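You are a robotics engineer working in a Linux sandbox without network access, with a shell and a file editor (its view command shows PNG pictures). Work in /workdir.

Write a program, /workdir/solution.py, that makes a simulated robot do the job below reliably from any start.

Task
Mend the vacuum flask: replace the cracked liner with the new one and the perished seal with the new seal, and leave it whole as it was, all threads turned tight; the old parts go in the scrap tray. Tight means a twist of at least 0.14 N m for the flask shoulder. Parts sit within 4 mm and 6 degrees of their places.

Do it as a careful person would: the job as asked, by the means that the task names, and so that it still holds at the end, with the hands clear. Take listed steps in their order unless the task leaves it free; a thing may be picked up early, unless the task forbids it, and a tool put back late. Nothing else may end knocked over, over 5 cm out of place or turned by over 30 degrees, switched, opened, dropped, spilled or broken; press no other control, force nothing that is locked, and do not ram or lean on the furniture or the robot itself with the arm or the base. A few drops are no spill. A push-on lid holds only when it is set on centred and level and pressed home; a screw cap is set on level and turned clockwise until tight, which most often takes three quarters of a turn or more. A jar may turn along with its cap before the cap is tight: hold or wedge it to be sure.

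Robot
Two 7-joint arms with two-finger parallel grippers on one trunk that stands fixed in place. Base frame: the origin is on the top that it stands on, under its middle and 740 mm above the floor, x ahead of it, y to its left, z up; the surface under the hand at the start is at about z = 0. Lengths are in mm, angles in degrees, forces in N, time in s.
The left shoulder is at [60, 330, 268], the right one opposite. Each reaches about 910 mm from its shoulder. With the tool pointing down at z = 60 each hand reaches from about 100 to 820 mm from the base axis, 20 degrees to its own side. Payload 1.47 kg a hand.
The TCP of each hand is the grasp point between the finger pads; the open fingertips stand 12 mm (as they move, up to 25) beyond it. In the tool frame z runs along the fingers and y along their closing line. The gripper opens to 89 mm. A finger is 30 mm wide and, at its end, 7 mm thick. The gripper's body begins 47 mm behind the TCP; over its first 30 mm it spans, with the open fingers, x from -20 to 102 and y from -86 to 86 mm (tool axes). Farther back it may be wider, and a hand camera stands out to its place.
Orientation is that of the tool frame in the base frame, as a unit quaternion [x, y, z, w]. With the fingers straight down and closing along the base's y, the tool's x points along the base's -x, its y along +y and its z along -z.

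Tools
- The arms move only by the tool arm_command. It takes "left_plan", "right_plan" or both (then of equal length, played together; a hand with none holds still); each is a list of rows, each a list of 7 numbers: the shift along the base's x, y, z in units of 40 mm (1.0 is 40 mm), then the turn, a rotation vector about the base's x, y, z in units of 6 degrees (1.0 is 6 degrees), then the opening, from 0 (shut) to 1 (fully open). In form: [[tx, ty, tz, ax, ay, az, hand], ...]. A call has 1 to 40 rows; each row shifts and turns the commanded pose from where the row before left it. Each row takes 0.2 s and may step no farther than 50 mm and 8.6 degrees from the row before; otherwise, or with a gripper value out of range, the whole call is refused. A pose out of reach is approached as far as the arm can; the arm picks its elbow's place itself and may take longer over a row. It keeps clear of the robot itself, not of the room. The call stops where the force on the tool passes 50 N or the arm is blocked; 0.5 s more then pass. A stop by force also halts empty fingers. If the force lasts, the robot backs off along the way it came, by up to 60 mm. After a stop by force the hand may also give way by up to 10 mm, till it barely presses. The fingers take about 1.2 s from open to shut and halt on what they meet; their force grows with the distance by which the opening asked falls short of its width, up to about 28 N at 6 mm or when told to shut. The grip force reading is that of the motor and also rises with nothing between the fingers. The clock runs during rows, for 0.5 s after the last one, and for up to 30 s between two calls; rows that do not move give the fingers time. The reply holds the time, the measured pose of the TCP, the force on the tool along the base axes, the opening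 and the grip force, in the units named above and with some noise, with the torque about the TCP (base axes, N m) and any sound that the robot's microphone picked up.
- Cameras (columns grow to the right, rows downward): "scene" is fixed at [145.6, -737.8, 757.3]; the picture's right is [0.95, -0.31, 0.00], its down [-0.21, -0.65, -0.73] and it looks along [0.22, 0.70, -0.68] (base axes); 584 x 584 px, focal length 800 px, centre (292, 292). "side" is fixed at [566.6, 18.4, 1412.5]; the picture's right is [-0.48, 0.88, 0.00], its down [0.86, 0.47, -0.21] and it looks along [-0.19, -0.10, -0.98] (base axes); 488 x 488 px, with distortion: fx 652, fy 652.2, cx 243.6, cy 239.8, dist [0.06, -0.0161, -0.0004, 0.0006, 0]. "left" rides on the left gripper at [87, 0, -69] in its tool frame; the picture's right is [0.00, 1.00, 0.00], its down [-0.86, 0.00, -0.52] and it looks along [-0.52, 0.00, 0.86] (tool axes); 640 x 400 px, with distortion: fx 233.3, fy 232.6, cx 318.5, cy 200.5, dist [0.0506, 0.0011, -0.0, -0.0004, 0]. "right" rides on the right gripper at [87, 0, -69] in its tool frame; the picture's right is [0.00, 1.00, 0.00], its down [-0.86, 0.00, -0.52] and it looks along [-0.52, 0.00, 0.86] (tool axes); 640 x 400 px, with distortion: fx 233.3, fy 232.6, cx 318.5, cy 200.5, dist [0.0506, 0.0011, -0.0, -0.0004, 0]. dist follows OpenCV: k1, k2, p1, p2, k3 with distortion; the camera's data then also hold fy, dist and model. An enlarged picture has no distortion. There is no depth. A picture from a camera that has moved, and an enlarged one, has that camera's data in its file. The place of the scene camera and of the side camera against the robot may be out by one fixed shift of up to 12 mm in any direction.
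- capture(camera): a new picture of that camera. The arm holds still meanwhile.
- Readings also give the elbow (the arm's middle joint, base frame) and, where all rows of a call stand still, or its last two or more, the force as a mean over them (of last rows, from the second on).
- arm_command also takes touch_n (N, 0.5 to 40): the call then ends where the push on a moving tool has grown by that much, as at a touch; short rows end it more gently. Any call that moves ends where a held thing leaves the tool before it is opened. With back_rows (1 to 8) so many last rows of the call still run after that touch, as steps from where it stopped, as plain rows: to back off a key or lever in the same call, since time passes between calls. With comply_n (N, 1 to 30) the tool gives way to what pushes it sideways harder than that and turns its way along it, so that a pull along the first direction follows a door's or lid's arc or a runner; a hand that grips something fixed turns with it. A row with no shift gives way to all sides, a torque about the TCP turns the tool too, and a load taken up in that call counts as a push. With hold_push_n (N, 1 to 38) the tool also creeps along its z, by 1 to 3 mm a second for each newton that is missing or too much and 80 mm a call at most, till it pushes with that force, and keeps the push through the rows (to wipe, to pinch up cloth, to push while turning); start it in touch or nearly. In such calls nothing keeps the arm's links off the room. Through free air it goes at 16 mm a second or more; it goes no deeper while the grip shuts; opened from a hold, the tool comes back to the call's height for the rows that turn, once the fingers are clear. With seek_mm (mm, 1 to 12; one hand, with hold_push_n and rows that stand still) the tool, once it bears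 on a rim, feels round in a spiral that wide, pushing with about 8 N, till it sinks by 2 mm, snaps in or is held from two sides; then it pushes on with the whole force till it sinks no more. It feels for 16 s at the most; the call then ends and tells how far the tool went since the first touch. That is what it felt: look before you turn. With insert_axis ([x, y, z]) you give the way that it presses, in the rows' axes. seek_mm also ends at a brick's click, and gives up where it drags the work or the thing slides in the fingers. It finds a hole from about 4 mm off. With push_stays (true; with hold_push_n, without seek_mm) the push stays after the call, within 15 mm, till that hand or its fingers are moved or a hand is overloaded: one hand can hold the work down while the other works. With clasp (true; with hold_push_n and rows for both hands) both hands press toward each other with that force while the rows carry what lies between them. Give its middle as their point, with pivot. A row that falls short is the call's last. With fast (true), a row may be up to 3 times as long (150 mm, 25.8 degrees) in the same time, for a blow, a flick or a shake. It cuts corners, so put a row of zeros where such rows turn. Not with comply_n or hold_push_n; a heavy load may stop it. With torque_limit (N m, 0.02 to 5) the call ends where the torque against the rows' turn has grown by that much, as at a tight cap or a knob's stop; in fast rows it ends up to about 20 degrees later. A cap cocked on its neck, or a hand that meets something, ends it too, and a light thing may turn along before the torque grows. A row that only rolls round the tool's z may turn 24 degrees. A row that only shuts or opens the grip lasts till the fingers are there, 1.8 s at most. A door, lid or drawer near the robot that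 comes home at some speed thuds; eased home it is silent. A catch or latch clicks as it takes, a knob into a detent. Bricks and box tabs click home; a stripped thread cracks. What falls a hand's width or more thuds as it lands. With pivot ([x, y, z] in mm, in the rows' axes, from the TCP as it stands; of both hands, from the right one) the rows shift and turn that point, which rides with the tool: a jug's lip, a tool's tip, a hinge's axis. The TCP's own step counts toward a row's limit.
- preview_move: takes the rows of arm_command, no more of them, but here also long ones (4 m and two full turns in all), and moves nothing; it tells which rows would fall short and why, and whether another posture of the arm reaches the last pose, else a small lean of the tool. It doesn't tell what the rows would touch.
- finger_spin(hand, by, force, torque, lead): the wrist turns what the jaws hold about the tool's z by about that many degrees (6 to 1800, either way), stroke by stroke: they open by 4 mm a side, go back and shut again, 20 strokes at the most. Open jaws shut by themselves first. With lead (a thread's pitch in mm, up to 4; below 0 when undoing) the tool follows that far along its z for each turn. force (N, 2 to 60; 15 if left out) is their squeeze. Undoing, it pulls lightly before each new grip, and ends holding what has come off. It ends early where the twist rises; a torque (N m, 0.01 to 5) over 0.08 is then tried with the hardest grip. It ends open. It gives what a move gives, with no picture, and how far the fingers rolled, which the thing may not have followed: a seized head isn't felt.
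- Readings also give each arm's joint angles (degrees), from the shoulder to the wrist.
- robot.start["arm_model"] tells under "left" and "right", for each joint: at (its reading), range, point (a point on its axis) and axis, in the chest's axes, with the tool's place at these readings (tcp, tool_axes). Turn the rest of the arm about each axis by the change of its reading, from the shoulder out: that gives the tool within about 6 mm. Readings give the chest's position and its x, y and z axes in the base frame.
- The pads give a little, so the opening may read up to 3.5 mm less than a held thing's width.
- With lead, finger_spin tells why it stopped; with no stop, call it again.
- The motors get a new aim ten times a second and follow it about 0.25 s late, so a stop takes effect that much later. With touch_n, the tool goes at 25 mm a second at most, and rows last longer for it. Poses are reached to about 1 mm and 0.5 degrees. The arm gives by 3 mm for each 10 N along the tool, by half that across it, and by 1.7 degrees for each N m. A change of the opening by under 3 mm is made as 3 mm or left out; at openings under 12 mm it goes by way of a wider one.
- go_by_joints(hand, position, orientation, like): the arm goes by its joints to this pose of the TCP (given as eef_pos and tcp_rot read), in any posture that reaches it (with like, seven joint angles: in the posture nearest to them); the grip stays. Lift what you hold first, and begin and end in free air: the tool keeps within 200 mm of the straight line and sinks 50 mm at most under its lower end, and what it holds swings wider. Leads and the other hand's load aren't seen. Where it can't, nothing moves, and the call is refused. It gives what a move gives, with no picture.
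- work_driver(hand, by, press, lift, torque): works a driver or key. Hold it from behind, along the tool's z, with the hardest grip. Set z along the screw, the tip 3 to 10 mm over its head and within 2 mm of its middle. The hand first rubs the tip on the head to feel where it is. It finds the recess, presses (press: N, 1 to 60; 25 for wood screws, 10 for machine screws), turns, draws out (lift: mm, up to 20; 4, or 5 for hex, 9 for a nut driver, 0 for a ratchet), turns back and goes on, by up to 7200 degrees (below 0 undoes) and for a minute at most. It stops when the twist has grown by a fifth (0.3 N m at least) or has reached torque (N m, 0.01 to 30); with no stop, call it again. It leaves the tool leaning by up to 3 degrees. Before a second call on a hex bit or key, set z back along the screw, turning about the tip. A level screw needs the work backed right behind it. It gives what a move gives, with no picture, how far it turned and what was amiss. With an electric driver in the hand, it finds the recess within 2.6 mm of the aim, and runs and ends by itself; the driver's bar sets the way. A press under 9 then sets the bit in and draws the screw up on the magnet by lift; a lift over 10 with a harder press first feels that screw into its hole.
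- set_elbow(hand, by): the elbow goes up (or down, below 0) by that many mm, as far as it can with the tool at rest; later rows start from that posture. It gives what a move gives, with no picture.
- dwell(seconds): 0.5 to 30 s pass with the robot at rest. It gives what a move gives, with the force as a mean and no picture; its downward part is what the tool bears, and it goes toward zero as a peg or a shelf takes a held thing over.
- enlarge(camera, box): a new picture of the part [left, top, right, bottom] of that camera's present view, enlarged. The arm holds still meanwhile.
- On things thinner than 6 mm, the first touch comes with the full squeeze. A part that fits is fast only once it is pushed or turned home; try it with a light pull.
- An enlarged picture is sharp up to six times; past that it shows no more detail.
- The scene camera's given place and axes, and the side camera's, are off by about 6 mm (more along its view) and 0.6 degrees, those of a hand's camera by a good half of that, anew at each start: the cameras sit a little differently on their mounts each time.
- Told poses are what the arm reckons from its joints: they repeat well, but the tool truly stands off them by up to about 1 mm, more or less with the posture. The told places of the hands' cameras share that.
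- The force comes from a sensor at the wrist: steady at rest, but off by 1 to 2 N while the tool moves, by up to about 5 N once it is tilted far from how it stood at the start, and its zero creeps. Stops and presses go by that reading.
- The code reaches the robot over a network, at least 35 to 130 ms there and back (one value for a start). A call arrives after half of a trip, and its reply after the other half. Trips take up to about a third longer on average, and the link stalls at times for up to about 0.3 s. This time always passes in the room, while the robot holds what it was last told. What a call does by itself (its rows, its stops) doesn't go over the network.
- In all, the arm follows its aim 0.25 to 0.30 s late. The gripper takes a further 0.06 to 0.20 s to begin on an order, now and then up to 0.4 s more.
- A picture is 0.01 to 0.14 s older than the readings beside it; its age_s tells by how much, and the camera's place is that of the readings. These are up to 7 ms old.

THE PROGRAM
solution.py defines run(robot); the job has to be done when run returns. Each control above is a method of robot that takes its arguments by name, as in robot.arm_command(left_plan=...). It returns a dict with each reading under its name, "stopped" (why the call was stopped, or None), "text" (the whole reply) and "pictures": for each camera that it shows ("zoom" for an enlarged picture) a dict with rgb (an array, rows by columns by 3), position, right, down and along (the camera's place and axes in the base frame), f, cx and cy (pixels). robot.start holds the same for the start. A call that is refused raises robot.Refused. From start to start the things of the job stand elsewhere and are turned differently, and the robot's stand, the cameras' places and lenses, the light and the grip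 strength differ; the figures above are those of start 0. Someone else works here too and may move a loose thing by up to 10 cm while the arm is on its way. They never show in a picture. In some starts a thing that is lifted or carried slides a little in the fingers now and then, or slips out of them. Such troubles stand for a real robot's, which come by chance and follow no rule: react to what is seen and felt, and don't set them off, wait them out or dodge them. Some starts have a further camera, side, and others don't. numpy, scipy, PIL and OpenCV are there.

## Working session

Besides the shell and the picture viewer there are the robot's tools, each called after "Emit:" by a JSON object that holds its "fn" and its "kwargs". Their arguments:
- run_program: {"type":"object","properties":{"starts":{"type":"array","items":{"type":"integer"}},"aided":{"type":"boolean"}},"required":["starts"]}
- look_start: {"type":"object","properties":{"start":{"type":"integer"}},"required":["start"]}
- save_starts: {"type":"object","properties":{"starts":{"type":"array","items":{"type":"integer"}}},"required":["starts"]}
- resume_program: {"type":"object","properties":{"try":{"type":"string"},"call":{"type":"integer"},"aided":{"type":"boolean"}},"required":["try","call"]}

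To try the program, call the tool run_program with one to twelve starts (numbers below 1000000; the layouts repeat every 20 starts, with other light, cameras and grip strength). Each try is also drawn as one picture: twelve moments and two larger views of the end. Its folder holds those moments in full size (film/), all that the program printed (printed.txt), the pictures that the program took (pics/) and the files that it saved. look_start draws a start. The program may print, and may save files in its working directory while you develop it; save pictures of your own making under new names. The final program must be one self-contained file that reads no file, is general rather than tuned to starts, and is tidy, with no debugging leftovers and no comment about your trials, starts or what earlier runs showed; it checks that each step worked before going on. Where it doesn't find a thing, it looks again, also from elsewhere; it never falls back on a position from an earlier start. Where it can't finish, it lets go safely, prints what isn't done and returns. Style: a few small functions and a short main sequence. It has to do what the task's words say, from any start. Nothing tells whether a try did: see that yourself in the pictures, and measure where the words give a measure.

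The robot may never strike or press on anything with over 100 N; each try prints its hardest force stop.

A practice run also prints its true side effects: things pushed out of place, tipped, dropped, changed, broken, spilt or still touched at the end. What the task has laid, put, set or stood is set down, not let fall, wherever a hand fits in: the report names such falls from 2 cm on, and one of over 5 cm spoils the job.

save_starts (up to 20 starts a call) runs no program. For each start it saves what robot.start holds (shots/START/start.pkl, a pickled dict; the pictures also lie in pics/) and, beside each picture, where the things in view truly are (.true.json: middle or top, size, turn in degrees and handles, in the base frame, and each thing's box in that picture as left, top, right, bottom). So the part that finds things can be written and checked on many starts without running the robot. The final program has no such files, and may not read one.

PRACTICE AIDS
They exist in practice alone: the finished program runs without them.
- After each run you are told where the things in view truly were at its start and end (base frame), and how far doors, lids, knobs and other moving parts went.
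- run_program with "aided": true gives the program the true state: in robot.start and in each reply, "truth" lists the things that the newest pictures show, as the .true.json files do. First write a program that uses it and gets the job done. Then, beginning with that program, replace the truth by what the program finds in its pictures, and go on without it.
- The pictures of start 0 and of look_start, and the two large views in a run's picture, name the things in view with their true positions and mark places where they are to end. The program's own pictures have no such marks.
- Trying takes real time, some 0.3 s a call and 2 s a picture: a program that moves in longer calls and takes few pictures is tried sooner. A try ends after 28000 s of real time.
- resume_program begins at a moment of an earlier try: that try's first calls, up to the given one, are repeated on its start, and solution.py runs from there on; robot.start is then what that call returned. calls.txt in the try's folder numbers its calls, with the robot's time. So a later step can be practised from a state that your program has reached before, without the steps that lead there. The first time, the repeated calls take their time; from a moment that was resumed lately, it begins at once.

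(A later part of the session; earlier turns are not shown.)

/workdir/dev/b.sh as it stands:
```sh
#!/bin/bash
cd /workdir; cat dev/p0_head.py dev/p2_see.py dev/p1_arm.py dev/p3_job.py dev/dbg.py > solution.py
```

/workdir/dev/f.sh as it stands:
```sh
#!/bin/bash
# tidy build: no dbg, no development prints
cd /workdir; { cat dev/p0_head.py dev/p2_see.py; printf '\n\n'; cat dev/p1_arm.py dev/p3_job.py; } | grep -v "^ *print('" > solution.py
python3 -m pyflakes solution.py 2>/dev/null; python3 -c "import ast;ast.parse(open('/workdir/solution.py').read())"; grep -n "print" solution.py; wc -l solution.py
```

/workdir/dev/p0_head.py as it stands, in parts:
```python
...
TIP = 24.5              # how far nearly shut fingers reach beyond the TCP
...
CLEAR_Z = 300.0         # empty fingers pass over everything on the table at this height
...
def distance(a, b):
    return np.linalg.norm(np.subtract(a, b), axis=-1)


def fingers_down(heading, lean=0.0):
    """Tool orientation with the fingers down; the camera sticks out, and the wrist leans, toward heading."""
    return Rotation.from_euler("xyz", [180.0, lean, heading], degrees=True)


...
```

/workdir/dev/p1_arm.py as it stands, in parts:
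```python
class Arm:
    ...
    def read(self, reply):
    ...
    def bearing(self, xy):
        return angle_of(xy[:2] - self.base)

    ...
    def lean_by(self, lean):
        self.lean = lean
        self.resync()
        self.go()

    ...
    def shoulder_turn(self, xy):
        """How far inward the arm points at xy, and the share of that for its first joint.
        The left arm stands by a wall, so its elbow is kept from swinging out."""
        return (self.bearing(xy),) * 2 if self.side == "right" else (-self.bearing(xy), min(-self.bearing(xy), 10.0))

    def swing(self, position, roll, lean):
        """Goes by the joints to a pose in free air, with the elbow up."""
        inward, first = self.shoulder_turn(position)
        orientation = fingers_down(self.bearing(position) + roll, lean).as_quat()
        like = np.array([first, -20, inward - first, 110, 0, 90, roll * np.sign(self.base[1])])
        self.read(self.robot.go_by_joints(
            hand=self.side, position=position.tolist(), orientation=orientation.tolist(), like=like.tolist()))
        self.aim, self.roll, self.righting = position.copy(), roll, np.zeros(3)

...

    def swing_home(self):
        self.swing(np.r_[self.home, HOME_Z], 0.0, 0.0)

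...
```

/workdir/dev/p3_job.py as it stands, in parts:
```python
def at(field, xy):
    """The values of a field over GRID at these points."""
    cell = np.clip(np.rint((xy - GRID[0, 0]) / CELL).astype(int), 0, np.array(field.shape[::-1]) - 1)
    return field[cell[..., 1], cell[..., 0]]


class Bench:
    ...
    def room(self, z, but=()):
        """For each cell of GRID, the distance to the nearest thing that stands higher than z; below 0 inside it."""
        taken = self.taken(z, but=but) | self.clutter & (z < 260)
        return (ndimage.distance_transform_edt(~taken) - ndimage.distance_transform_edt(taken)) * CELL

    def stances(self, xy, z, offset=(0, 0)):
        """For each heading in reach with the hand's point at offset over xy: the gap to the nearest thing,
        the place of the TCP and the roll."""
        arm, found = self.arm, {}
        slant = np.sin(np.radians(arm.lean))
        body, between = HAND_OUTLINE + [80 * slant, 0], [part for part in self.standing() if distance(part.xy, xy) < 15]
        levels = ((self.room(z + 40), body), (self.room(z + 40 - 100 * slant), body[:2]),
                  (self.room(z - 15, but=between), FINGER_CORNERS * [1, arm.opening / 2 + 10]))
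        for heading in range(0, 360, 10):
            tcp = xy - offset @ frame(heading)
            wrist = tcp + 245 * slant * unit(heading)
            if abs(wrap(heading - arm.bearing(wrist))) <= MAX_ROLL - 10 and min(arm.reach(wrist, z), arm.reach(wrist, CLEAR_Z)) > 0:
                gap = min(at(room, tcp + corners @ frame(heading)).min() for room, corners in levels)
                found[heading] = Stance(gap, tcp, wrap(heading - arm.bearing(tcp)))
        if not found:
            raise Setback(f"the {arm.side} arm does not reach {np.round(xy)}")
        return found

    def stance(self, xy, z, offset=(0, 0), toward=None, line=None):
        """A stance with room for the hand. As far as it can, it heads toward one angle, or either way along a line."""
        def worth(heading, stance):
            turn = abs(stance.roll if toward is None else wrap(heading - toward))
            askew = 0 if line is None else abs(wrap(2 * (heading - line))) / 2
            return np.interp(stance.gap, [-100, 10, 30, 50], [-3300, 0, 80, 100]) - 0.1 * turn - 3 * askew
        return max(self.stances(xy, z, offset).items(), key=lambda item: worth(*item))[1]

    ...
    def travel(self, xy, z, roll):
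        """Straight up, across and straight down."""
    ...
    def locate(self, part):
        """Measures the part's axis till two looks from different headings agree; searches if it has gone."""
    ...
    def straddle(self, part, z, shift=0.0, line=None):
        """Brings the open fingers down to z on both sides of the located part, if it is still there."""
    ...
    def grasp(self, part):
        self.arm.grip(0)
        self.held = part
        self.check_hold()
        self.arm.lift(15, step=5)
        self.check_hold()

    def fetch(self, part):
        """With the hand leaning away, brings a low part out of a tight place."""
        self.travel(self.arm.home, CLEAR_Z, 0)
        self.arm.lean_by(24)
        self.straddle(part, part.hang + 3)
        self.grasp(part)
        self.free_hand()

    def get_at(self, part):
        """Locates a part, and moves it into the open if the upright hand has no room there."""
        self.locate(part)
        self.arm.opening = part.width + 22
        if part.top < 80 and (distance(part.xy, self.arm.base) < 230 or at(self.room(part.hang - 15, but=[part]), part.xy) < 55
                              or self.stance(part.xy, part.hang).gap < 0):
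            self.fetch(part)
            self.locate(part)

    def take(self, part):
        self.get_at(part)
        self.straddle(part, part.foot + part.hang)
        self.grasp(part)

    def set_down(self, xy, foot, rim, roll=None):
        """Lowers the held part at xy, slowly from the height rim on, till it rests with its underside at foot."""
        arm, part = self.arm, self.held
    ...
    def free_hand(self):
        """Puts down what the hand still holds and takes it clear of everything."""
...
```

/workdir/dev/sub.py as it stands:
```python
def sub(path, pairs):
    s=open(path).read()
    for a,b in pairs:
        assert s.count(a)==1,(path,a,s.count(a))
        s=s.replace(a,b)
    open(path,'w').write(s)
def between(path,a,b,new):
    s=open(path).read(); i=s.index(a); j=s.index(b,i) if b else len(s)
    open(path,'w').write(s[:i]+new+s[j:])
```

```bash
cd /workdir && cat > /tmp/ed.py <<'EOF'
import sys; sys.path.insert(0,'dev')
from sub import *
between('dev/p1_arm.py', '    def swing(self', '    def swing_home', '''    def swing(self, position, roll, lean, share=1.0):
        """Goes by the joints to a pose in free air, and by that share toward the posture with the elbow up."""
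        inward, first = self.shoulder_turn(position)
        orientation = fingers_down(self.bearing(position) + roll, lean).as_quat()
        elbow_up = np.array([first, -20, inward - first, 110, 0, 90, roll * np.sign(self.base[1])])
        like = self.joints + share * (elbow_up - self.joints)
        self.read(self.robot.go_by_joints(
            hand=self.side, position=position.tolist(), orientation=orientation.tolist(), like=like.tolist()))
        self.aim, self.roll, self.righting = position.copy(), roll, np.zeros(3)

    def square_up(self):
        """Straight moves let the elbow stray sideways, where it could meet something.
        It comes back in stages, as a big swing would make the hand dip."""
        strayed = abs(self.joints[0] - self.shoulder_turn(self.aim)[1])
        if strayed > (35 if self.side == "right" else 20):
            with suppress(self.robot.Refused):
                for stages in range(int(strayed / 20) + 1, 0, -1):
                    self.swing(self.aim, self.roll, self.lean, 1 / stages)

''')
sub('dev/p3_job.py', [
 ('FINGER_CORNERS * [1, arm.opening / 2 + 10]))', 'FINGER_CORNERS * [1, arm.opening / 2 + 10] - [TIP * slant, 0]))'),
])
between('dev/p3_job.py', '    def fetch(self', '    def take(self', '''    def get_at(self, part):
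        """Locates a part, and brings a low one out of a tight place; if need be, with the hand leaning away."""
        arm = self.arm
        self.locate(part)
        arm.opening = part.width + 22
        cramped = part.top < 80 and (distance(part.xy, arm.base) < 230 or self.stance(part.xy, part.hang).gap < 5)
        if cramped:
            self.travel(arm.home, CLEAR_Z, 0)
            arm.lean_by(24)
        if cramped or part.top < 80 and at(self.room(part.hang - 15, but=[part]), part.xy) < 55:
            self.straddle(part, part.foot + part.hang + (3 if cramped else 0))
            self.grasp(part)
            self.free_hand()
            self.locate(part)

''')
EOF
python3 /tmp/ed.py; dev/b.sh; cat dev/slides.py | head -30; python3 dev/slides.py runs/05[2-9]_* runs/06[679]_* 2>&1 | tail -50 | cut -c1-170; grep -h "GAP" runs/069*/log.txt | grep "new seal" | awk '$4<25 && $6>0'
```

```text
import re,sys,glob,numpy as np
exp={58:('cover',[47,218]),51:('shoulder',[75,204]),36:('liner',[179,183,189]),21:('seal',[25,29,220])}
for d in sys.argv[1:]:
    out=[]; n=0; held=False
    for l in open(d+'/log.txt'):
        m=re.match(r'\s*(\d+) +(\S+) \w (\S+) (.*?)p=\[.*?, .*?, (.*?)\] .* w=(\S+) g=(\S+)',l)
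        if not m: continue
        z,w,g=float(m[5]),float(m[6]),float(m[7]); k=min(exp,key=lambda k:abs(k-w))
        if 'touch_n' in m[4] and 'as much as' in l and g>15 and abs(k-w)<4:
            e=min((z-t for t in exp[k][1]),key=abs); n+=1
            if e>2.6: out.append(f'{exp[k][0]}+{e:.0f}@{m[1]}')
        if 'left the tool' in l and w<5: out.append(f'LOST@{m[1]}z{z:.0f}')
    if out: print(d[5:],n,' '.join(out[:9]))
053_start4 9 seal+4@137 shoulder+3@326
053_start8 22 seal+4@107 shoulder+20@264 cover+36@326 cover+36@358 cover+36@389 cover+36@420 cover+36@451 cover+37@482 cover+36@513
054_start12 2 cover+36@3 cover+35@11
058_start20 6 seal+4@108
058_start22 7 seal+3@110 LOST@293z232
058_start23 9 seal+4@112 cover+36@335
058_start24 10 seal+3@105 cover+36@368
058_start25 10 seal+3@121 shoulder+21@310
058_start29 8 seal+3@104
058_start32 8 seal+3@104 shoulder+21@255
058_start33 9 seal+3@108 shoulder+4@343
058_start34 9 seal+3@108 shoulder+22@296
058_start38 11 seal+3@110 seal+3@348 cover+37@493
058_start39 29 seal+3@106 shoulder+23@288 LOST@342z296 cover+65@373 cover+65@375 cover+66@405 cover+66@407 cover+66@437 cover+66@439
066_start40 11 seal+4@105 shoulder+30@292 shoulder+10@294 cover+38@352
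066_start41 9 cover+4@28 seal+3@113 LOST@169z307 shoulder+4@290 cover+39@362 cover+4@365
066_start42 9 seal+3@115 shoulder+4@317
066_start43 9 seal+4@110 shoulder+3@300 cover+37@357
066_start44 11 seal+5@109 LOST@288z300 shoulder+33@392 shoulder+22@394 cover+37@455
066_start45 10 seal+3@125 shoulder+22@310 cover+36@416
066_start46 6 seal+4@105
066_start47 11 seal+5@156 shoulder+22@328 cover+37@409
066_start48 8 seal+4@107
066_start49 8 seal+3@107 liner+4@169 shoulder+20@269
066_start50 9 seal+4@110 shoulder+22@270 cover+36@348
066_start51 9 seal+5@103 shoulder+20@298 cover+36@355
067_start52 8 seal+4@106 shoulder+22@281
067_start53 10 seal+4@107 shoulder+4@286 cover+36@368
067_start54 8 seal+4@112 shoulder+5@269
067_start55 8 seal+3@109
067_start56 8 seal+4@106 shoulder+22@274
067_start57 8 seal+3@110 shoulder+20@316
067_start58 8 seal+3@106 shoulder+22@272
067_start59 12 seal+3@107
067_start60 10 shoulder+8@67 seal+3@104 shoulder+26@318 cover+36@376
067_start62 9 seal+4@111
067_start66 9 seal+4@101
067_start67 11 seal+3@109 liner+26@242 shoulder+47@281 shoulder+25@283 cover+36@343
069_start68 8 seal+3@104
069_start69 7 shoulder+5@67 seal+4@129
069_start70 9 seal+3@105 shoulder+4@255 cover+38@333
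069_start71 9 seal+4@103 liner+4@132 shoulder+4@257 cover+37@328
069_start72 8 seal+4@106 shoulder+21@269
069_start73 10 seal+4@110 shoulder+17@291 cover+36@351
069_start74 14 seal+4@108 shoulder+23@526 cover+35@590
069_start75 9 shoulder+5@70 seal+3@110 cover+38@330
069_start76 8 seal+5@105
069_start77 8 seal+4@112 shoulder+4@272
069_start78 9 seal+3@108 shoulder+4@273 cover+37@351
069_start79 10 seal+3@111 shoulder+18@319 cover+37@375
   GAP new seal 15 0.0 67 398
   GAP new seal 5 0.0 55 447
   GAP new seal 5 0.0 55 447
   GAP new seal 18 24 30 258
   GAP new seal 18 24 30 258
   GAP new seal 18 24 30 258
   GAP new seal 18 24 30 258
   GAP new seal 18 24 30 258
   GAP new seal 18 24 30 258
   GAP new seal 18 24 30 258
   GAP new seal 10 0.0 85 606
   GAP new seal 20 0.0 85 331
   GAP new seal 7 24 32 494
   GAP new seal 21 24 51 249
   GAP new seal 21 0 67 332
```

```bash
cd /workdir && dev/f.sh && cp solution.py dev/final_v1.py
```

```text
1014:            print(f"Setback: {trouble}.")
1026:            print(f"Not done: {left}. Reason: {setback}.")
1028 solution.py
```

Emit:
{"fn": "run_program", "kwargs": {"starts": [100,101,102,103,104,105,106,107,108,109,110,111]}}

```text
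start 100: the program ran to its end; ended at 779 s after 386 calls; force stops 0; side effects: none; picture: runs/070_start100/film.png
truly, at the start (base frame, mm): flask body middle [357.0, -155.0, 68.0], turned -68.0 degrees; new liner middle [419.0, -347.0, 96.0], turned -122.0 degrees; new seal middle [169.0, -246.0, 6.0], turned 30.0 degrees; flask cover middle [348.0, -131.0, 207.0], turned -68.0 degrees; flask shoulder middle [348.0, -131.0, 166.0], turned -68.0 degrees; scrap tray top [383.0, 150.0, 4.0], turned 90.0 degrees; scrap tray middle [383.0, 150.0, 18.0], turned -90.0 degrees; flask leaflet middle [637.0, 68.0, 133.0], turned -84.0 degrees
truly, at the end (base frame, mm): flask body middle [366.0, -154.0, 68.0], turned -59.0 degrees; new liner middle [354.0, -133.0, 103.0], turned 163.0 degrees; new seal middle [353.0, -133.0, 192.0], turned 132.0 degrees; flask cover middle [354.0, -133.0, 207.0], turned 121.0 degrees; flask shoulder middle [353.0, -132.0, 166.0], turned -78.0 degrees; cracked liner middle [340.0, 157.0, 97.0], turned -53.0 degrees; perished seal middle [430.0, 156.0, 10.0], turned 67.0 degrees; scrap tray top [383.0, 150.0, 4.0], turned 90.0 degrees; liner carton middle [419.0, -347.0, 25.0], turned -122.0 degrees

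start 101: the program ran to its end; ended at 731 s after 376 calls; force stops 0; side effects: none; picture: runs/070_start101/film.png
truly, at the start (base frame, mm): flask body middle [233.0, -90.0, 68.0], turned -86.0 degrees; new liner middle [427.0, -298.0, 96.0], turned -123.0 degrees; new seal middle [451.0, -11.0, 6.0], turned 118.0 degrees; flask cover middle [231.0, -64.0, 207.0], turned -86.0 degrees; flask shoulder middle [231.0, -64.0, 166.0], turned -86.0 degrees; scrap tray top [383.0, 250.0, 4.0], turned 90.0 degrees
truly, at the end (base frame, mm): flask body middle [233.0, -87.0, 68.0], turned -85.0 degrees; new liner middle [232.0, -62.0, 103.0], turned 23.0 degrees; new seal middle [231.0, -62.0, 192.0], turned 83.0 degrees; pouring ring middle [231.0, -61.0, 211.0], turned -11.0 degrees; cork stopper middle [232.0, -61.0, 207.0], turned 4.0 degrees; flask cover middle [230.0, -62.0, 207.0], turned 55.0 degrees; flask shoulder middle [231.0, -61.0, 166.0], turned -10.0 degrees; cracked liner middle [345.0, 252.0, 97.0], turned -72.0 degrees; perished seal middle [434.0, 252.0, 10.0], turned -72.0 degrees; scrap tray top [383.0, 250.0, 4.0], turned 90.0 degrees

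start 102: the program ran to its end; ended at 359 s after 195 calls; force stops 0; side effects: none; picture: runs/070_start102/film.png
truly, at the start (base frame, mm): flask body middle [181.0, 50.0, 68.0], turned -130.0 degrees; new liner middle [327.0, -299.0, 96.0], turned -99.0 degrees; new seal middle [323.0, 84.0, 6.0], turned 155.0 degrees; flask cover middle [198.0, 70.0, 207.0], turned -130.0 degrees; flask shoulder middle [198.0, 70.0, 166.0], turned -130.0 degrees; scrap tray top [283.0, 250.0, 4.0], turned 90.0 degrees; flask leaflet middle [518.0, 139.0, 133.0], turned -91.0 degrees
truly, at the end (base frame, mm): flask body middle [189.0, 49.0, 68.0], turned -117.0 degrees; new liner middle [327.0, -299.0, 96.0], turned -99.0 degrees; new seal middle [323.0, 84.0, 6.0], turned 155.0 degrees; pouring ring middle [494.0, -185.0, 88.0], turned -11.0 degrees; cork stopper middle [494.0, -185.0, 84.0], turned -12.0 degrees; flask cover middle [315.0, -105.0, 36.0], turned -130.0 degrees; flask shoulder middle [495.0, -185.0, 43.0], turned -11.0 degrees; cracked liner middle [201.0, 72.0, 103.0], turned -117.0 degrees; perished seal middle [201.0, 72.0, 192.0], turned -117.0 degrees; scrap tray top [283.0, 250.0, 4.0], turned 90.0 degrees; flask leaflet middle [518.0, 139.0, 133.0], turned -91.0 degrees; scrap tray middle [283.0, 250.0, 18.0], turned -90.0 degrees
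Setback: the scrap tray was not found.
Setback: the scrap tray was not found.
Setback: the scrap tray was not found.
Setback: the scrap tray was not found.
Setback: the scrap tray was not found.
Setback: the scrap tray was not found.
Setback: the scrap tray was not found.
Setback: the scrap tray was not found.
Not done: scrap the seal, scrap the liner, fit the liner, fit the seal, screw the shoulder on, put the cover on. Reason: the scrap tray was not found.

start 103: the program ran to its end; ended at 740 s after 375 calls; force stops 0; side effects: none; picture: runs/070_start103/film.png
truly, at the start (base frame, mm): flask body middle [324.0, -156.0, 68.0], turned -90.0 degrees; new liner middle [389.0, -311.0, 96.0], turned -119.0 degrees; new seal middle [534.0, -229.0, 6.0], turned 177.0 degrees; flask cover middle [324.0, -131.0, 207.0], turned -90.0 degrees; flask shoulder middle [324.0, -131.0, 166.0], turned -90.0 degrees; scrap tray top [383.0, 150.0, 4.0], turned 90.0 degrees; liner carton middle [389.0, -311.0, 25.0], turned -119.0 degrees; flask leaflet middle [630.0, 101.0, 133.0], turned -94.0 degrees; scrap tray middle [383.0, 150.0, 18.0], turned -90.0 degrees
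truly, at the end (base frame, mm): flask body middle [328.0, -151.0, 68.0], turned -90.0 degrees; new liner middle [326.0, -126.0, 103.0], turned 6.0 degrees; new seal middle [327.0, -126.0, 192.0], turned 131.0 degrees; flask cover middle [327.0, -126.0, 207.0], turned 68.0 degrees; flask shoulder middle [327.0, -126.0, 166.0], turned 72.0 degrees; cracked liner middle [345.0, 155.0, 97.0], turned -75.0 degrees; perished seal middle [435.0, 155.0, 10.0], turned -73.0 degrees; scrap tray top [383.0, 150.0, 4.0], turned 90.0 degrees; liner carton middle [389.0, -311.0, 25.0], turned -119.0 degrees

start 104: the program ran to its end; ended at 792 s after 400 calls; force stops 0; side effects: none; picture: runs/070_start104/film.png
truly, at the start (base frame, mm): flask body middle [282.0, 94.0, 68.0], turned -149.0 degrees; new liner middle [475.0, -156.0, 96.0], turned -82.0 degrees; new seal middle [188.0, -211.0, 6.0], turned -66.0 degrees; flask cover middle [304.0, 108.0, 207.0], turned -149.0 degrees; flask shoulder middle [304.0, 108.0, 166.0], turned -149.0 degrees; scrap tray top [333.0, 300.0, 4.0], turned 90.0 degrees; scrap tray middle [333.0, 300.0, 18.0], turned -90.0 degrees; flask leaflet middle [587.0, 203.0, 133.0], turned -93.0 degrees
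truly, at the end (base frame, mm): flask body middle [292.0, 100.0, 68.0], turned -152.0 degrees; new liner middle [315.0, 110.0, 103.0], turned 39.0 degrees; new seal middle [315.0, 111.0, 192.0], turned -113.0 degrees; flask cover middle [315.0, 112.0, 207.0], turned -36.0 degrees; flask shoulder middle [314.0, 112.0, 166.0], turned -119.0 degrees; cracked liner middle [295.0, 309.0, 97.0], turned -134.0 degrees; perished seal middle [385.0, 304.0, 10.0], turned -154.0 degrees; scrap tray top [333.0, 300.0, 4.0], turned 90.0 degrees

start 105: the program ran to its end; ended at 804 s after 414 calls; force stops 0; side effects: none; picture: runs/070_start105/film.png
truly, at the start (base frame, mm): flask body middle [118.0, -40.0, 68.0], turned -96.0 degrees; new liner middle [255.0, -245.0, 96.0], turned -117.0 degrees; new seal middle [370.0, -31.0, 6.0], turned -67.0 degrees; flask cover middle [121.0, -15.0, 207.0], turned -96.0 degrees; flask shoulder middle [121.0, -15.0, 166.0], turned -96.0 degrees; scrap tray top [283.0, 250.0, 4.0], turned 90.0 degrees; flask leaflet middle [543.0, 111.0, 133.0], turned -95.0 degrees; scrap tray middle [283.0, 250.0, 18.0], turned -90.0 degrees
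truly, at the end (base frame, mm): flask body middle [125.0, -39.0, 68.0], turned -83.0 degrees; new liner middle [123.0, -15.0, 103.0], turned -177.0 degrees; new seal middle [122.0, -14.0, 192.0], turned 33.0 degrees; pouring ring middle [123.0, -14.0, 211.0], turned 70.0 degrees; cork stopper middle [123.0, -14.0, 207.0], turned 88.0 degrees; flask cover middle [123.0, -14.0, 207.0], turned -136.0 degrees; flask shoulder middle [122.0, -13.0, 166.0], turned 70.0 degrees; cracked liner middle [245.0, 256.0, 97.0], turned -82.0 degrees; perished seal middle [335.0, 256.0, 10.0], turned -105.0 degrees; scrap tray top [283.0, 250.0, 4.0], turned 90.0 degrees; liner carton middle [255.0, -245.0, 25.0], turned -117.0 degrees

start 106: the program ran to its end; ended at 727 s after 340 calls; force stops 0; side effects: none; picture: runs/070_start106/film.png
truly, at the start (base frame, mm): flask body middle [232.0, 93.0, 68.0], turned -106.0 degrees; new liner middle [332.0, -186.0, 96.0], turned -92.0 degrees; new seal middle [325.0, -58.0, 6.0], turned 18.0 degrees; flask cover middle [239.0, 117.0, 207.0], turned -106.0 degrees; flask shoulder middle [239.0, 117.0, 166.0], turned -106.0 degrees; scrap tray top [333.0, 350.0, 4.0], turned 90.0 degrees; flask leaflet middle [598.0, 313.0, 133.0], turned -98.0 degrees; scrap tray middle [333.0, 350.0, 18.0], turned -90.0 degrees
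truly, at the end (base frame, mm): flask body middle [240.0, 95.0, 68.0], turned -100.0 degrees; new liner middle [245.0, 119.0, 103.0], turned -137.0 degrees; new seal middle [244.0, 119.0, 192.0], turned 13.0 degrees; pouring ring middle [245.0, 120.0, 211.0], turned 57.0 degrees; cork stopper middle [245.0, 119.0, 207.0], turned 65.0 degrees; flask cover middle [244.0, 119.0, 207.0], turned 81.0 degrees; flask shoulder middle [244.0, 120.0, 166.0], turned 57.0 degrees; cracked liner middle [293.0, 354.0, 97.0], turned -94.0 degrees; perished seal middle [384.0, 356.0, 10.0], turned -115.0 degrees; scrap tray top [333.0, 350.0, 4.0], turned 90.0 degrees; liner carton middle [332.0, -186.0, 25.0], turned -92.0 degrees

start 107: the program ran to its end; ended at 775 s after 396 calls; force stops 0; side effects: none; picture: runs/070_start107/film.png
truly, at the start (base frame, mm): flask body middle [258.0, -64.0, 68.0], turned -69.0 degrees; new liner middle [497.0, -381.0, 96.0], turned -103.0 degrees; new seal middle [424.0, -229.0, 6.0], turned 75.0 degrees; flask cover middle [249.0, -40.0, 207.0], turned -69.0 degrees; flask shoulder middle [249.0, -40.0, 166.0], turned -69.0 degrees; scrap tray top [383.0, 150.0, 4.0], turned 90.0 degrees; scrap tray middle [383.0, 150.0, 18.0], turned -90.0 degrees
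truly, at the end (base frame, mm): flask body middle [265.0, -60.0, 68.0], turned -57.0 degrees; new liner middle [250.0, -39.0, 103.0], turned 119.0 degrees; new seal middle [251.0, -39.0, 192.0], turned 91.0 degrees; flask cover middle [251.0, -39.0, 207.0], turned 31.0 degrees; flask shoulder middle [251.0, -38.0, 166.0], turned 103.0 degrees; cracked liner middle [342.0, 155.0, 97.0], turned -50.0 degrees; perished seal middle [426.0, 150.0, 10.0], turned 41.0 degrees; scrap tray top [383.0, 150.0, 4.0], turned 90.0 degrees

start 108: the program ran to its end; ended at 714 s after 340 calls; force stops 0; side effects: none; picture: runs/070_start108/film.png
truly, at the start (base frame, mm): flask body middle [356.0, 4.0, 68.0], turned -145.0 degrees; new liner middle [368.0, -280.0, 96.0], turned -68.0 degrees; new seal middle [426.0, -170.0, 6.0], turned -54.0 degrees; flask cover middle [377.0, 18.0, 207.0], turned -145.0 degrees; flask shoulder middle [377.0, 18.0, 166.0], turned -145.0 degrees; scrap tray top [383.0, 250.0, 4.0], turned 90.0 degrees; scrap tray middle [383.0, 250.0, 18.0], turned -90.0 degrees; flask leaflet middle [642.0, 92.0, 133.0], turned -89.0 degrees
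truly, at the end (base frame, mm): flask body middle [369.0, 2.0, 68.0], turned -130.0 degrees; new liner middle [386.0, 21.0, 103.0], turned -131.0 degrees; new seal middle [385.0, 21.0, 192.0], turned -151.0 degrees; flask cover middle [385.0, 21.0, 207.0], turned -54.0 degrees; flask shoulder middle [385.0, 21.0, 166.0], turned 85.0 degrees; cracked liner middle [345.0, 254.0, 97.0], turned -126.0 degrees; perished seal middle [435.0, 254.0, 10.0], turned 145.0 degrees; scrap tray top [383.0, 250.0, 4.0], turned 90.0 degrees; liner carton middle [368.0, -280.0, 25.0], turned -68.0 degrees

start 109: the program ran to its end; ended at 770 s after 361 calls; force stops 0; side effects: none; picture: runs/070_start109/film.png
truly, at the start (base frame, mm): flask body middle [431.0, 71.0, 68.0], turned -90.0 degrees; new liner middle [518.0, -179.0, 96.0], turned -114.0 degrees; new seal middle [406.0, -49.0, 6.0], turned 46.0 degrees; flask cover middle [431.0, 96.0, 207.0], turned -90.0 degrees; flask shoulder middle [431.0, 96.0, 166.0], turned -90.0 degrees; scrap tray top [383.0, 350.0, 4.0], turned 90.0 degrees; scrap tray middle [383.0, 350.0, 18.0], turned -90.0 degrees
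truly, at the end (base frame, mm): flask body middle [434.0, 79.0, 68.0], turned -84.0 degrees; new liner middle [432.0, 105.0, 103.0], turned 21.0 degrees; new seal middle [432.0, 105.0, 192.0], turned 145.0 degrees; pouring ring middle [431.0, 105.0, 211.0], turned 21.0 degrees; cork stopper middle [432.0, 106.0, 207.0], turned 35.0 degrees; flask cover middle [431.0, 104.0, 207.0], turned -2.0 degrees; flask shoulder middle [432.0, 104.0, 166.0], turned 21.0 degrees; cracked liner middle [346.0, 353.0, 97.0], turned -50.0 degrees; perished seal middle [435.0, 356.0, 10.0], turned 1.0 degrees; scrap tray top [383.0, 350.0, 4.0], turned 90.0 degrees; flask leaflet middle [632.0, 181.0, 133.0], turned -90.0 degrees; liner carton middle [518.0, -179.0, 25.0], turned -114.0 degrees

start 110: the program ran to its end; ended at 755 s after 359 calls; force stops 0; side effects: none; picture: runs/070_start110/film.png
truly, at the start (base frame, mm): flask body middle [315.0, 77.0, 68.0], turned -48.0 degrees; new liner middle [474.0, -163.0, 96.0], turned -120.0 degrees; new seal middle [476.0, 109.0, 6.0], turned -42.0 degrees; flask cover middle [298.0, 96.0, 207.0], turned -48.0 degrees; flask shoulder middle [298.0, 96.0, 166.0], turned -48.0 degrees; scrap tray top [383.0, 350.0, 4.0], turned 90.0 degrees; scrap tray middle [383.0, 350.0, 18.0], turned -90.0 degrees; liner carton middle [474.0, -163.0, 25.0], turned -120.0 degrees
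truly, at the end (base frame, mm): flask body middle [320.0, 93.0, 68.0], turned -36.0 degrees; new liner middle [299.0, 109.0, 103.0], turned 14.0 degrees; new seal middle [299.0, 108.0, 192.0], turned 40.0 degrees; flask cover middle [300.0, 108.0, 207.0], turned 55.0 degrees; flask shoulder middle [299.0, 108.0, 166.0], turned 11.0 degrees; cracked liner middle [346.0, 351.0, 97.0], turned -31.0 degrees; perished seal middle [434.0, 350.0, 10.0], turned -36.0 degrees; scrap tray top [383.0, 350.0, 4.0], turned 90.0 degrees

start 111: the program ran to its end; ended at 1402 s after 737 calls; force stops 0; side effects: none; picture: runs/070_start111/film.png
truly, at the start (base frame, mm): flask body middle [386.0, -223.0, 68.0], turned -94.0 degrees; new liner middle [519.0, -374.0, 96.0], turned -52.0 degrees; new seal middle [393.0, -413.0, 6.0], turned -67.0 degrees; flask cover middle [387.0, -198.0, 207.0], turned -94.0 degrees; flask shoulder middle [387.0, -198.0, 166.0], turned -94.0 degrees; scrap tray top [383.0, 150.0, 4.0], turned 90.0 degrees; liner carton middle [519.0, -374.0, 25.0], turned -52.0 degrees
truly, at the end (base frame, mm): flask body middle [389.0, -220.0, 68.0], turned -96.0 degrees; new liner middle [393.0, -195.0, 103.0], turned 127.0 degrees; new seal middle [392.0, -195.0, 192.0], turned 37.0 degrees; flask cover middle [391.0, -195.0, 207.0], turned 96.0 degrees; flask shoulder middle [392.0, -195.0, 166.0], turned 53.0 degrees; cracked liner middle [346.0, 156.0, 97.0], turned -85.0 degrees; scrap tray top [383.0, 150.0, 4.0], turned 90.0 degrees; liner carton middle [519.0, -374.0, 25.0], turned -52.0 degrees
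Setback: the new seal does not sit level.
Setback: the new seal does not sit level.
Setback: the new seal does not sit level.
```

```bash
cd /workdir; ls runs/070_start102/pics | grep png | tr '\n' ' '; ls runs/070_start111/film; cat dev/mont.py dev/end.py
```

```text
000_left.png 000_right.png 000_scene.png 000_side.png 005_right.png 008_right.png 010_right.png 013_right.png 018_zoom.png 023_zoom.png 043_zoom.png 048_zoom.png 053_zoom.png 099_zoom.png 107_left.png 113_left.png 125_left.png 131_left.png 141_left.png 146_left.png 156_left.png 162_left.png 174_left.png 179_left.png 189_left.png 194_left.png 206_left.png 212_left.png 221_left.png 227_left.png 00_0s.png
01_41s.png
02_89s.png
03_141s.png
04_226s.png
05_318s.png
06_486s.png
07_677s.png
08_833s.png
09_976s.png
10_1202s.png
11_1402s.png
import sys,glob
from PIL import Image, ImageDraw
# usage: mont.py out cols height files...
out=sys.argv[1]; cols=int(sys.argv[2]); H=int(sys.argv[3]); fs=sys.argv[4:]
ims=[]
for f in fs:
    m=Image.open(f).convert('RGB'); m=m.resize((int(m.width*H/m.height),H),Image.LANCZOS)
    ImageDraw.Draw(m).text((3,3),'/'.join(f.split('/')[-3:]).replace('/pics',''),fill=(255,255,0)); ims.append(m)
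rows=[ims[i:i+cols] for i in range(0,len(ims),cols)]
W=max(sum(m.width for m in r) for r in rows)
M=Image.new('RGB',(W,H*len(rows)))
for j,r in enumerate(rows):
    x=0
    for m in r: M.paste(m,(x,j*H)); x+=m.width
M.save(out)
import sys,re,ast
for d in sys.argv[1:]:
    t=open(d+'/log.txt').read()
    print(d[5:], 'setbacks', t.count('!! setback'), 'Not done' in t, re.findall(r'CANT (\S+)',t), re.findall(r'PRESS (\w+ \w+ \S+)',t), re.findall(r'TIGHT \S+ (\S+)',t)[-1:])
```

View /workdir/runs/070_start111/film.png

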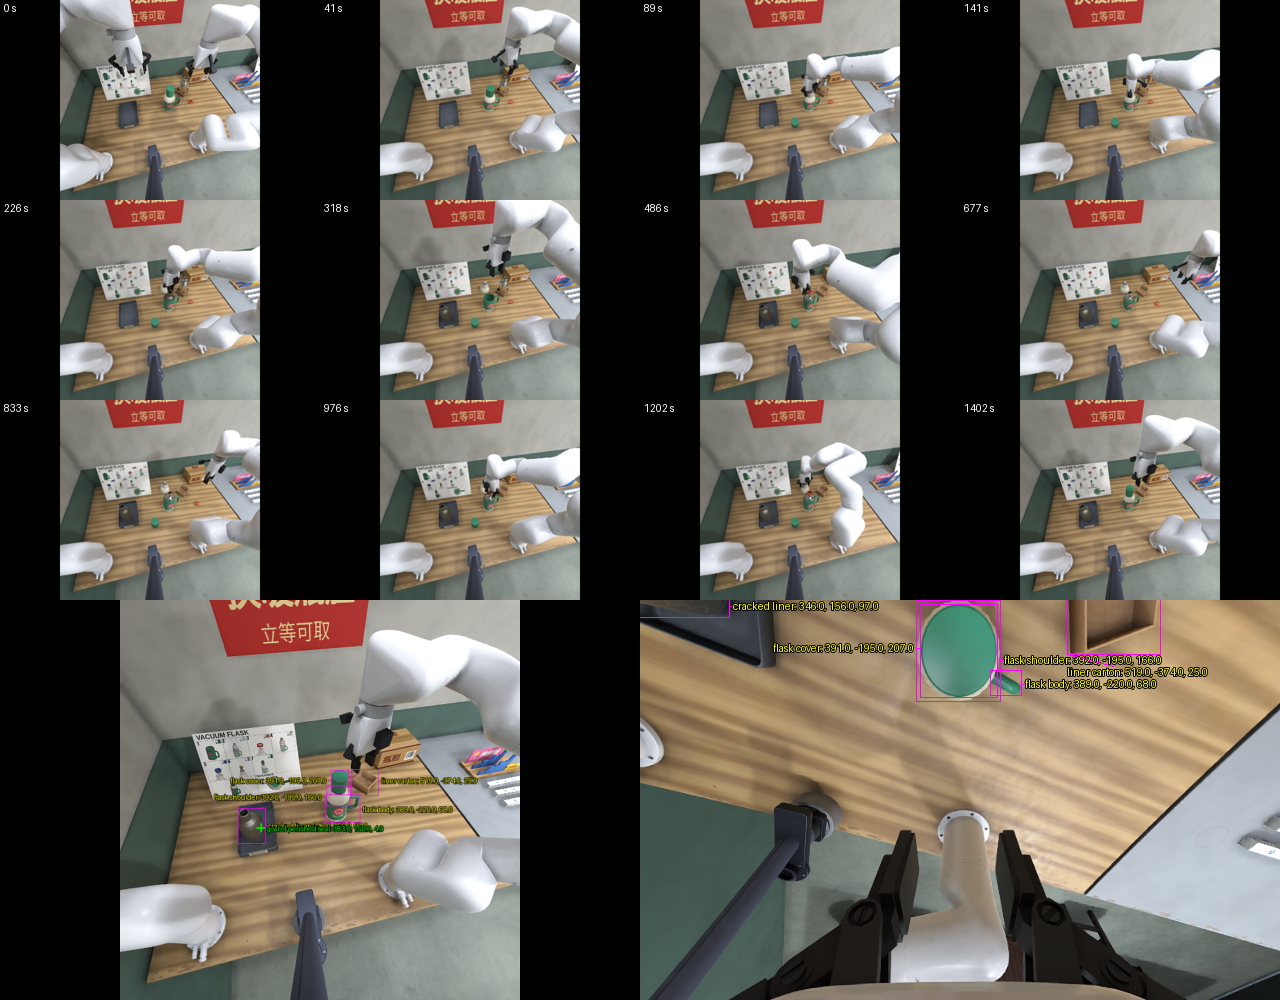

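```bash
cd /workdir && ls runs/070_start111/pics | grep png | tr '\n' ' '; P=runs/070_start102/pics; python3 dev/mont.py /tmp/m.png 3 280 $P/000_left.png $P/000_right.png $P/010_right.png $P/013_right.png $P/107_left.png $P/113_left.png; ls $P | grep -v png | head
```

```text
000_left.png 000_right.png 000_scene.png 000_side.png 005_right.png 008_right.png 010_right.png 013_right.png 018_zoom.png 021_zoom.png 024_zoom.png 044_zoom.png 049_zoom.png 052_zoom.png 097_zoom.png 102_right.png 107_right.png 109_zoom.png 111_zoom.png 140_zoom.png 142_right.png 145_right.png 149_right.png 154_right.png 156_zoom.png 158_zoom.png 175_zoom.png 177_right.png 179_right.png 186_zoom.png 188_zoom.png 192_right.png 198_zoom.png 205_zoom.png 215_zoom.png 219_zoom.png 221_zoom.png 227_zoom.png 229_zoom.png 235_zoom.png 237_zoom.png 241_zoom.png 246_zoom.png 249_right.png 257_right.png 285_zoom.png 290_zoom.png 298_zoom.png 303_zoom.png 311_zoom.png 313_zoom.png 322_zoom.png 324_zoom.png 331_zoom.png 334_zoom.png 336_zoom.png 338_zoom.png 369_zoom.png 375_zoom.png 380_zoom.png 382_zoom.png 388_zoom.png 390_zoom.png 393_zoom.png 400_zoom.png 403_right.png 410_right.png 432_zoom.png 434_zoom.png 443_zoom.png 445_zoom.png 452_zoom.png 454_zoom.png 456_zoom.png 458_zoom.png 491_zoom.png 495_zoom.png 500_zoom.png 502_zoom.png 508_zoom.png 510_zoom.png 513_zoom.png 520_zoom.png 523_right.png 530_right.png 552_zoom.png 554_zoom.png 562_zoom.png 564_zoom.png 573_zoom.png 575_zoom.png 582_zoom.png 584_zoom.png 586_zoom.png 588_zoom.png 618_zoom.png 623_zoom.png 628_zoom.png 630_zoom.png 637_zoom.png 639_zoom.png 642_zoom.png 648_zoom.png 651_right.png 658_right.png 680_zoom.png 682_zoom.png 692_zoom.png 694_zoom.png 697_right.png 704_zoom.png 710_zoom.png 756_zoom.png 762_zoom.png 765_right.png 775_zoom.png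 780_zoom.png 795_zoom.png 000_left.json
000_right.json
000_scene.json
000_side.json
005_right.json
008_right.json
010_right.json
013_right.json
018_zoom.json
023_zoom.json
```

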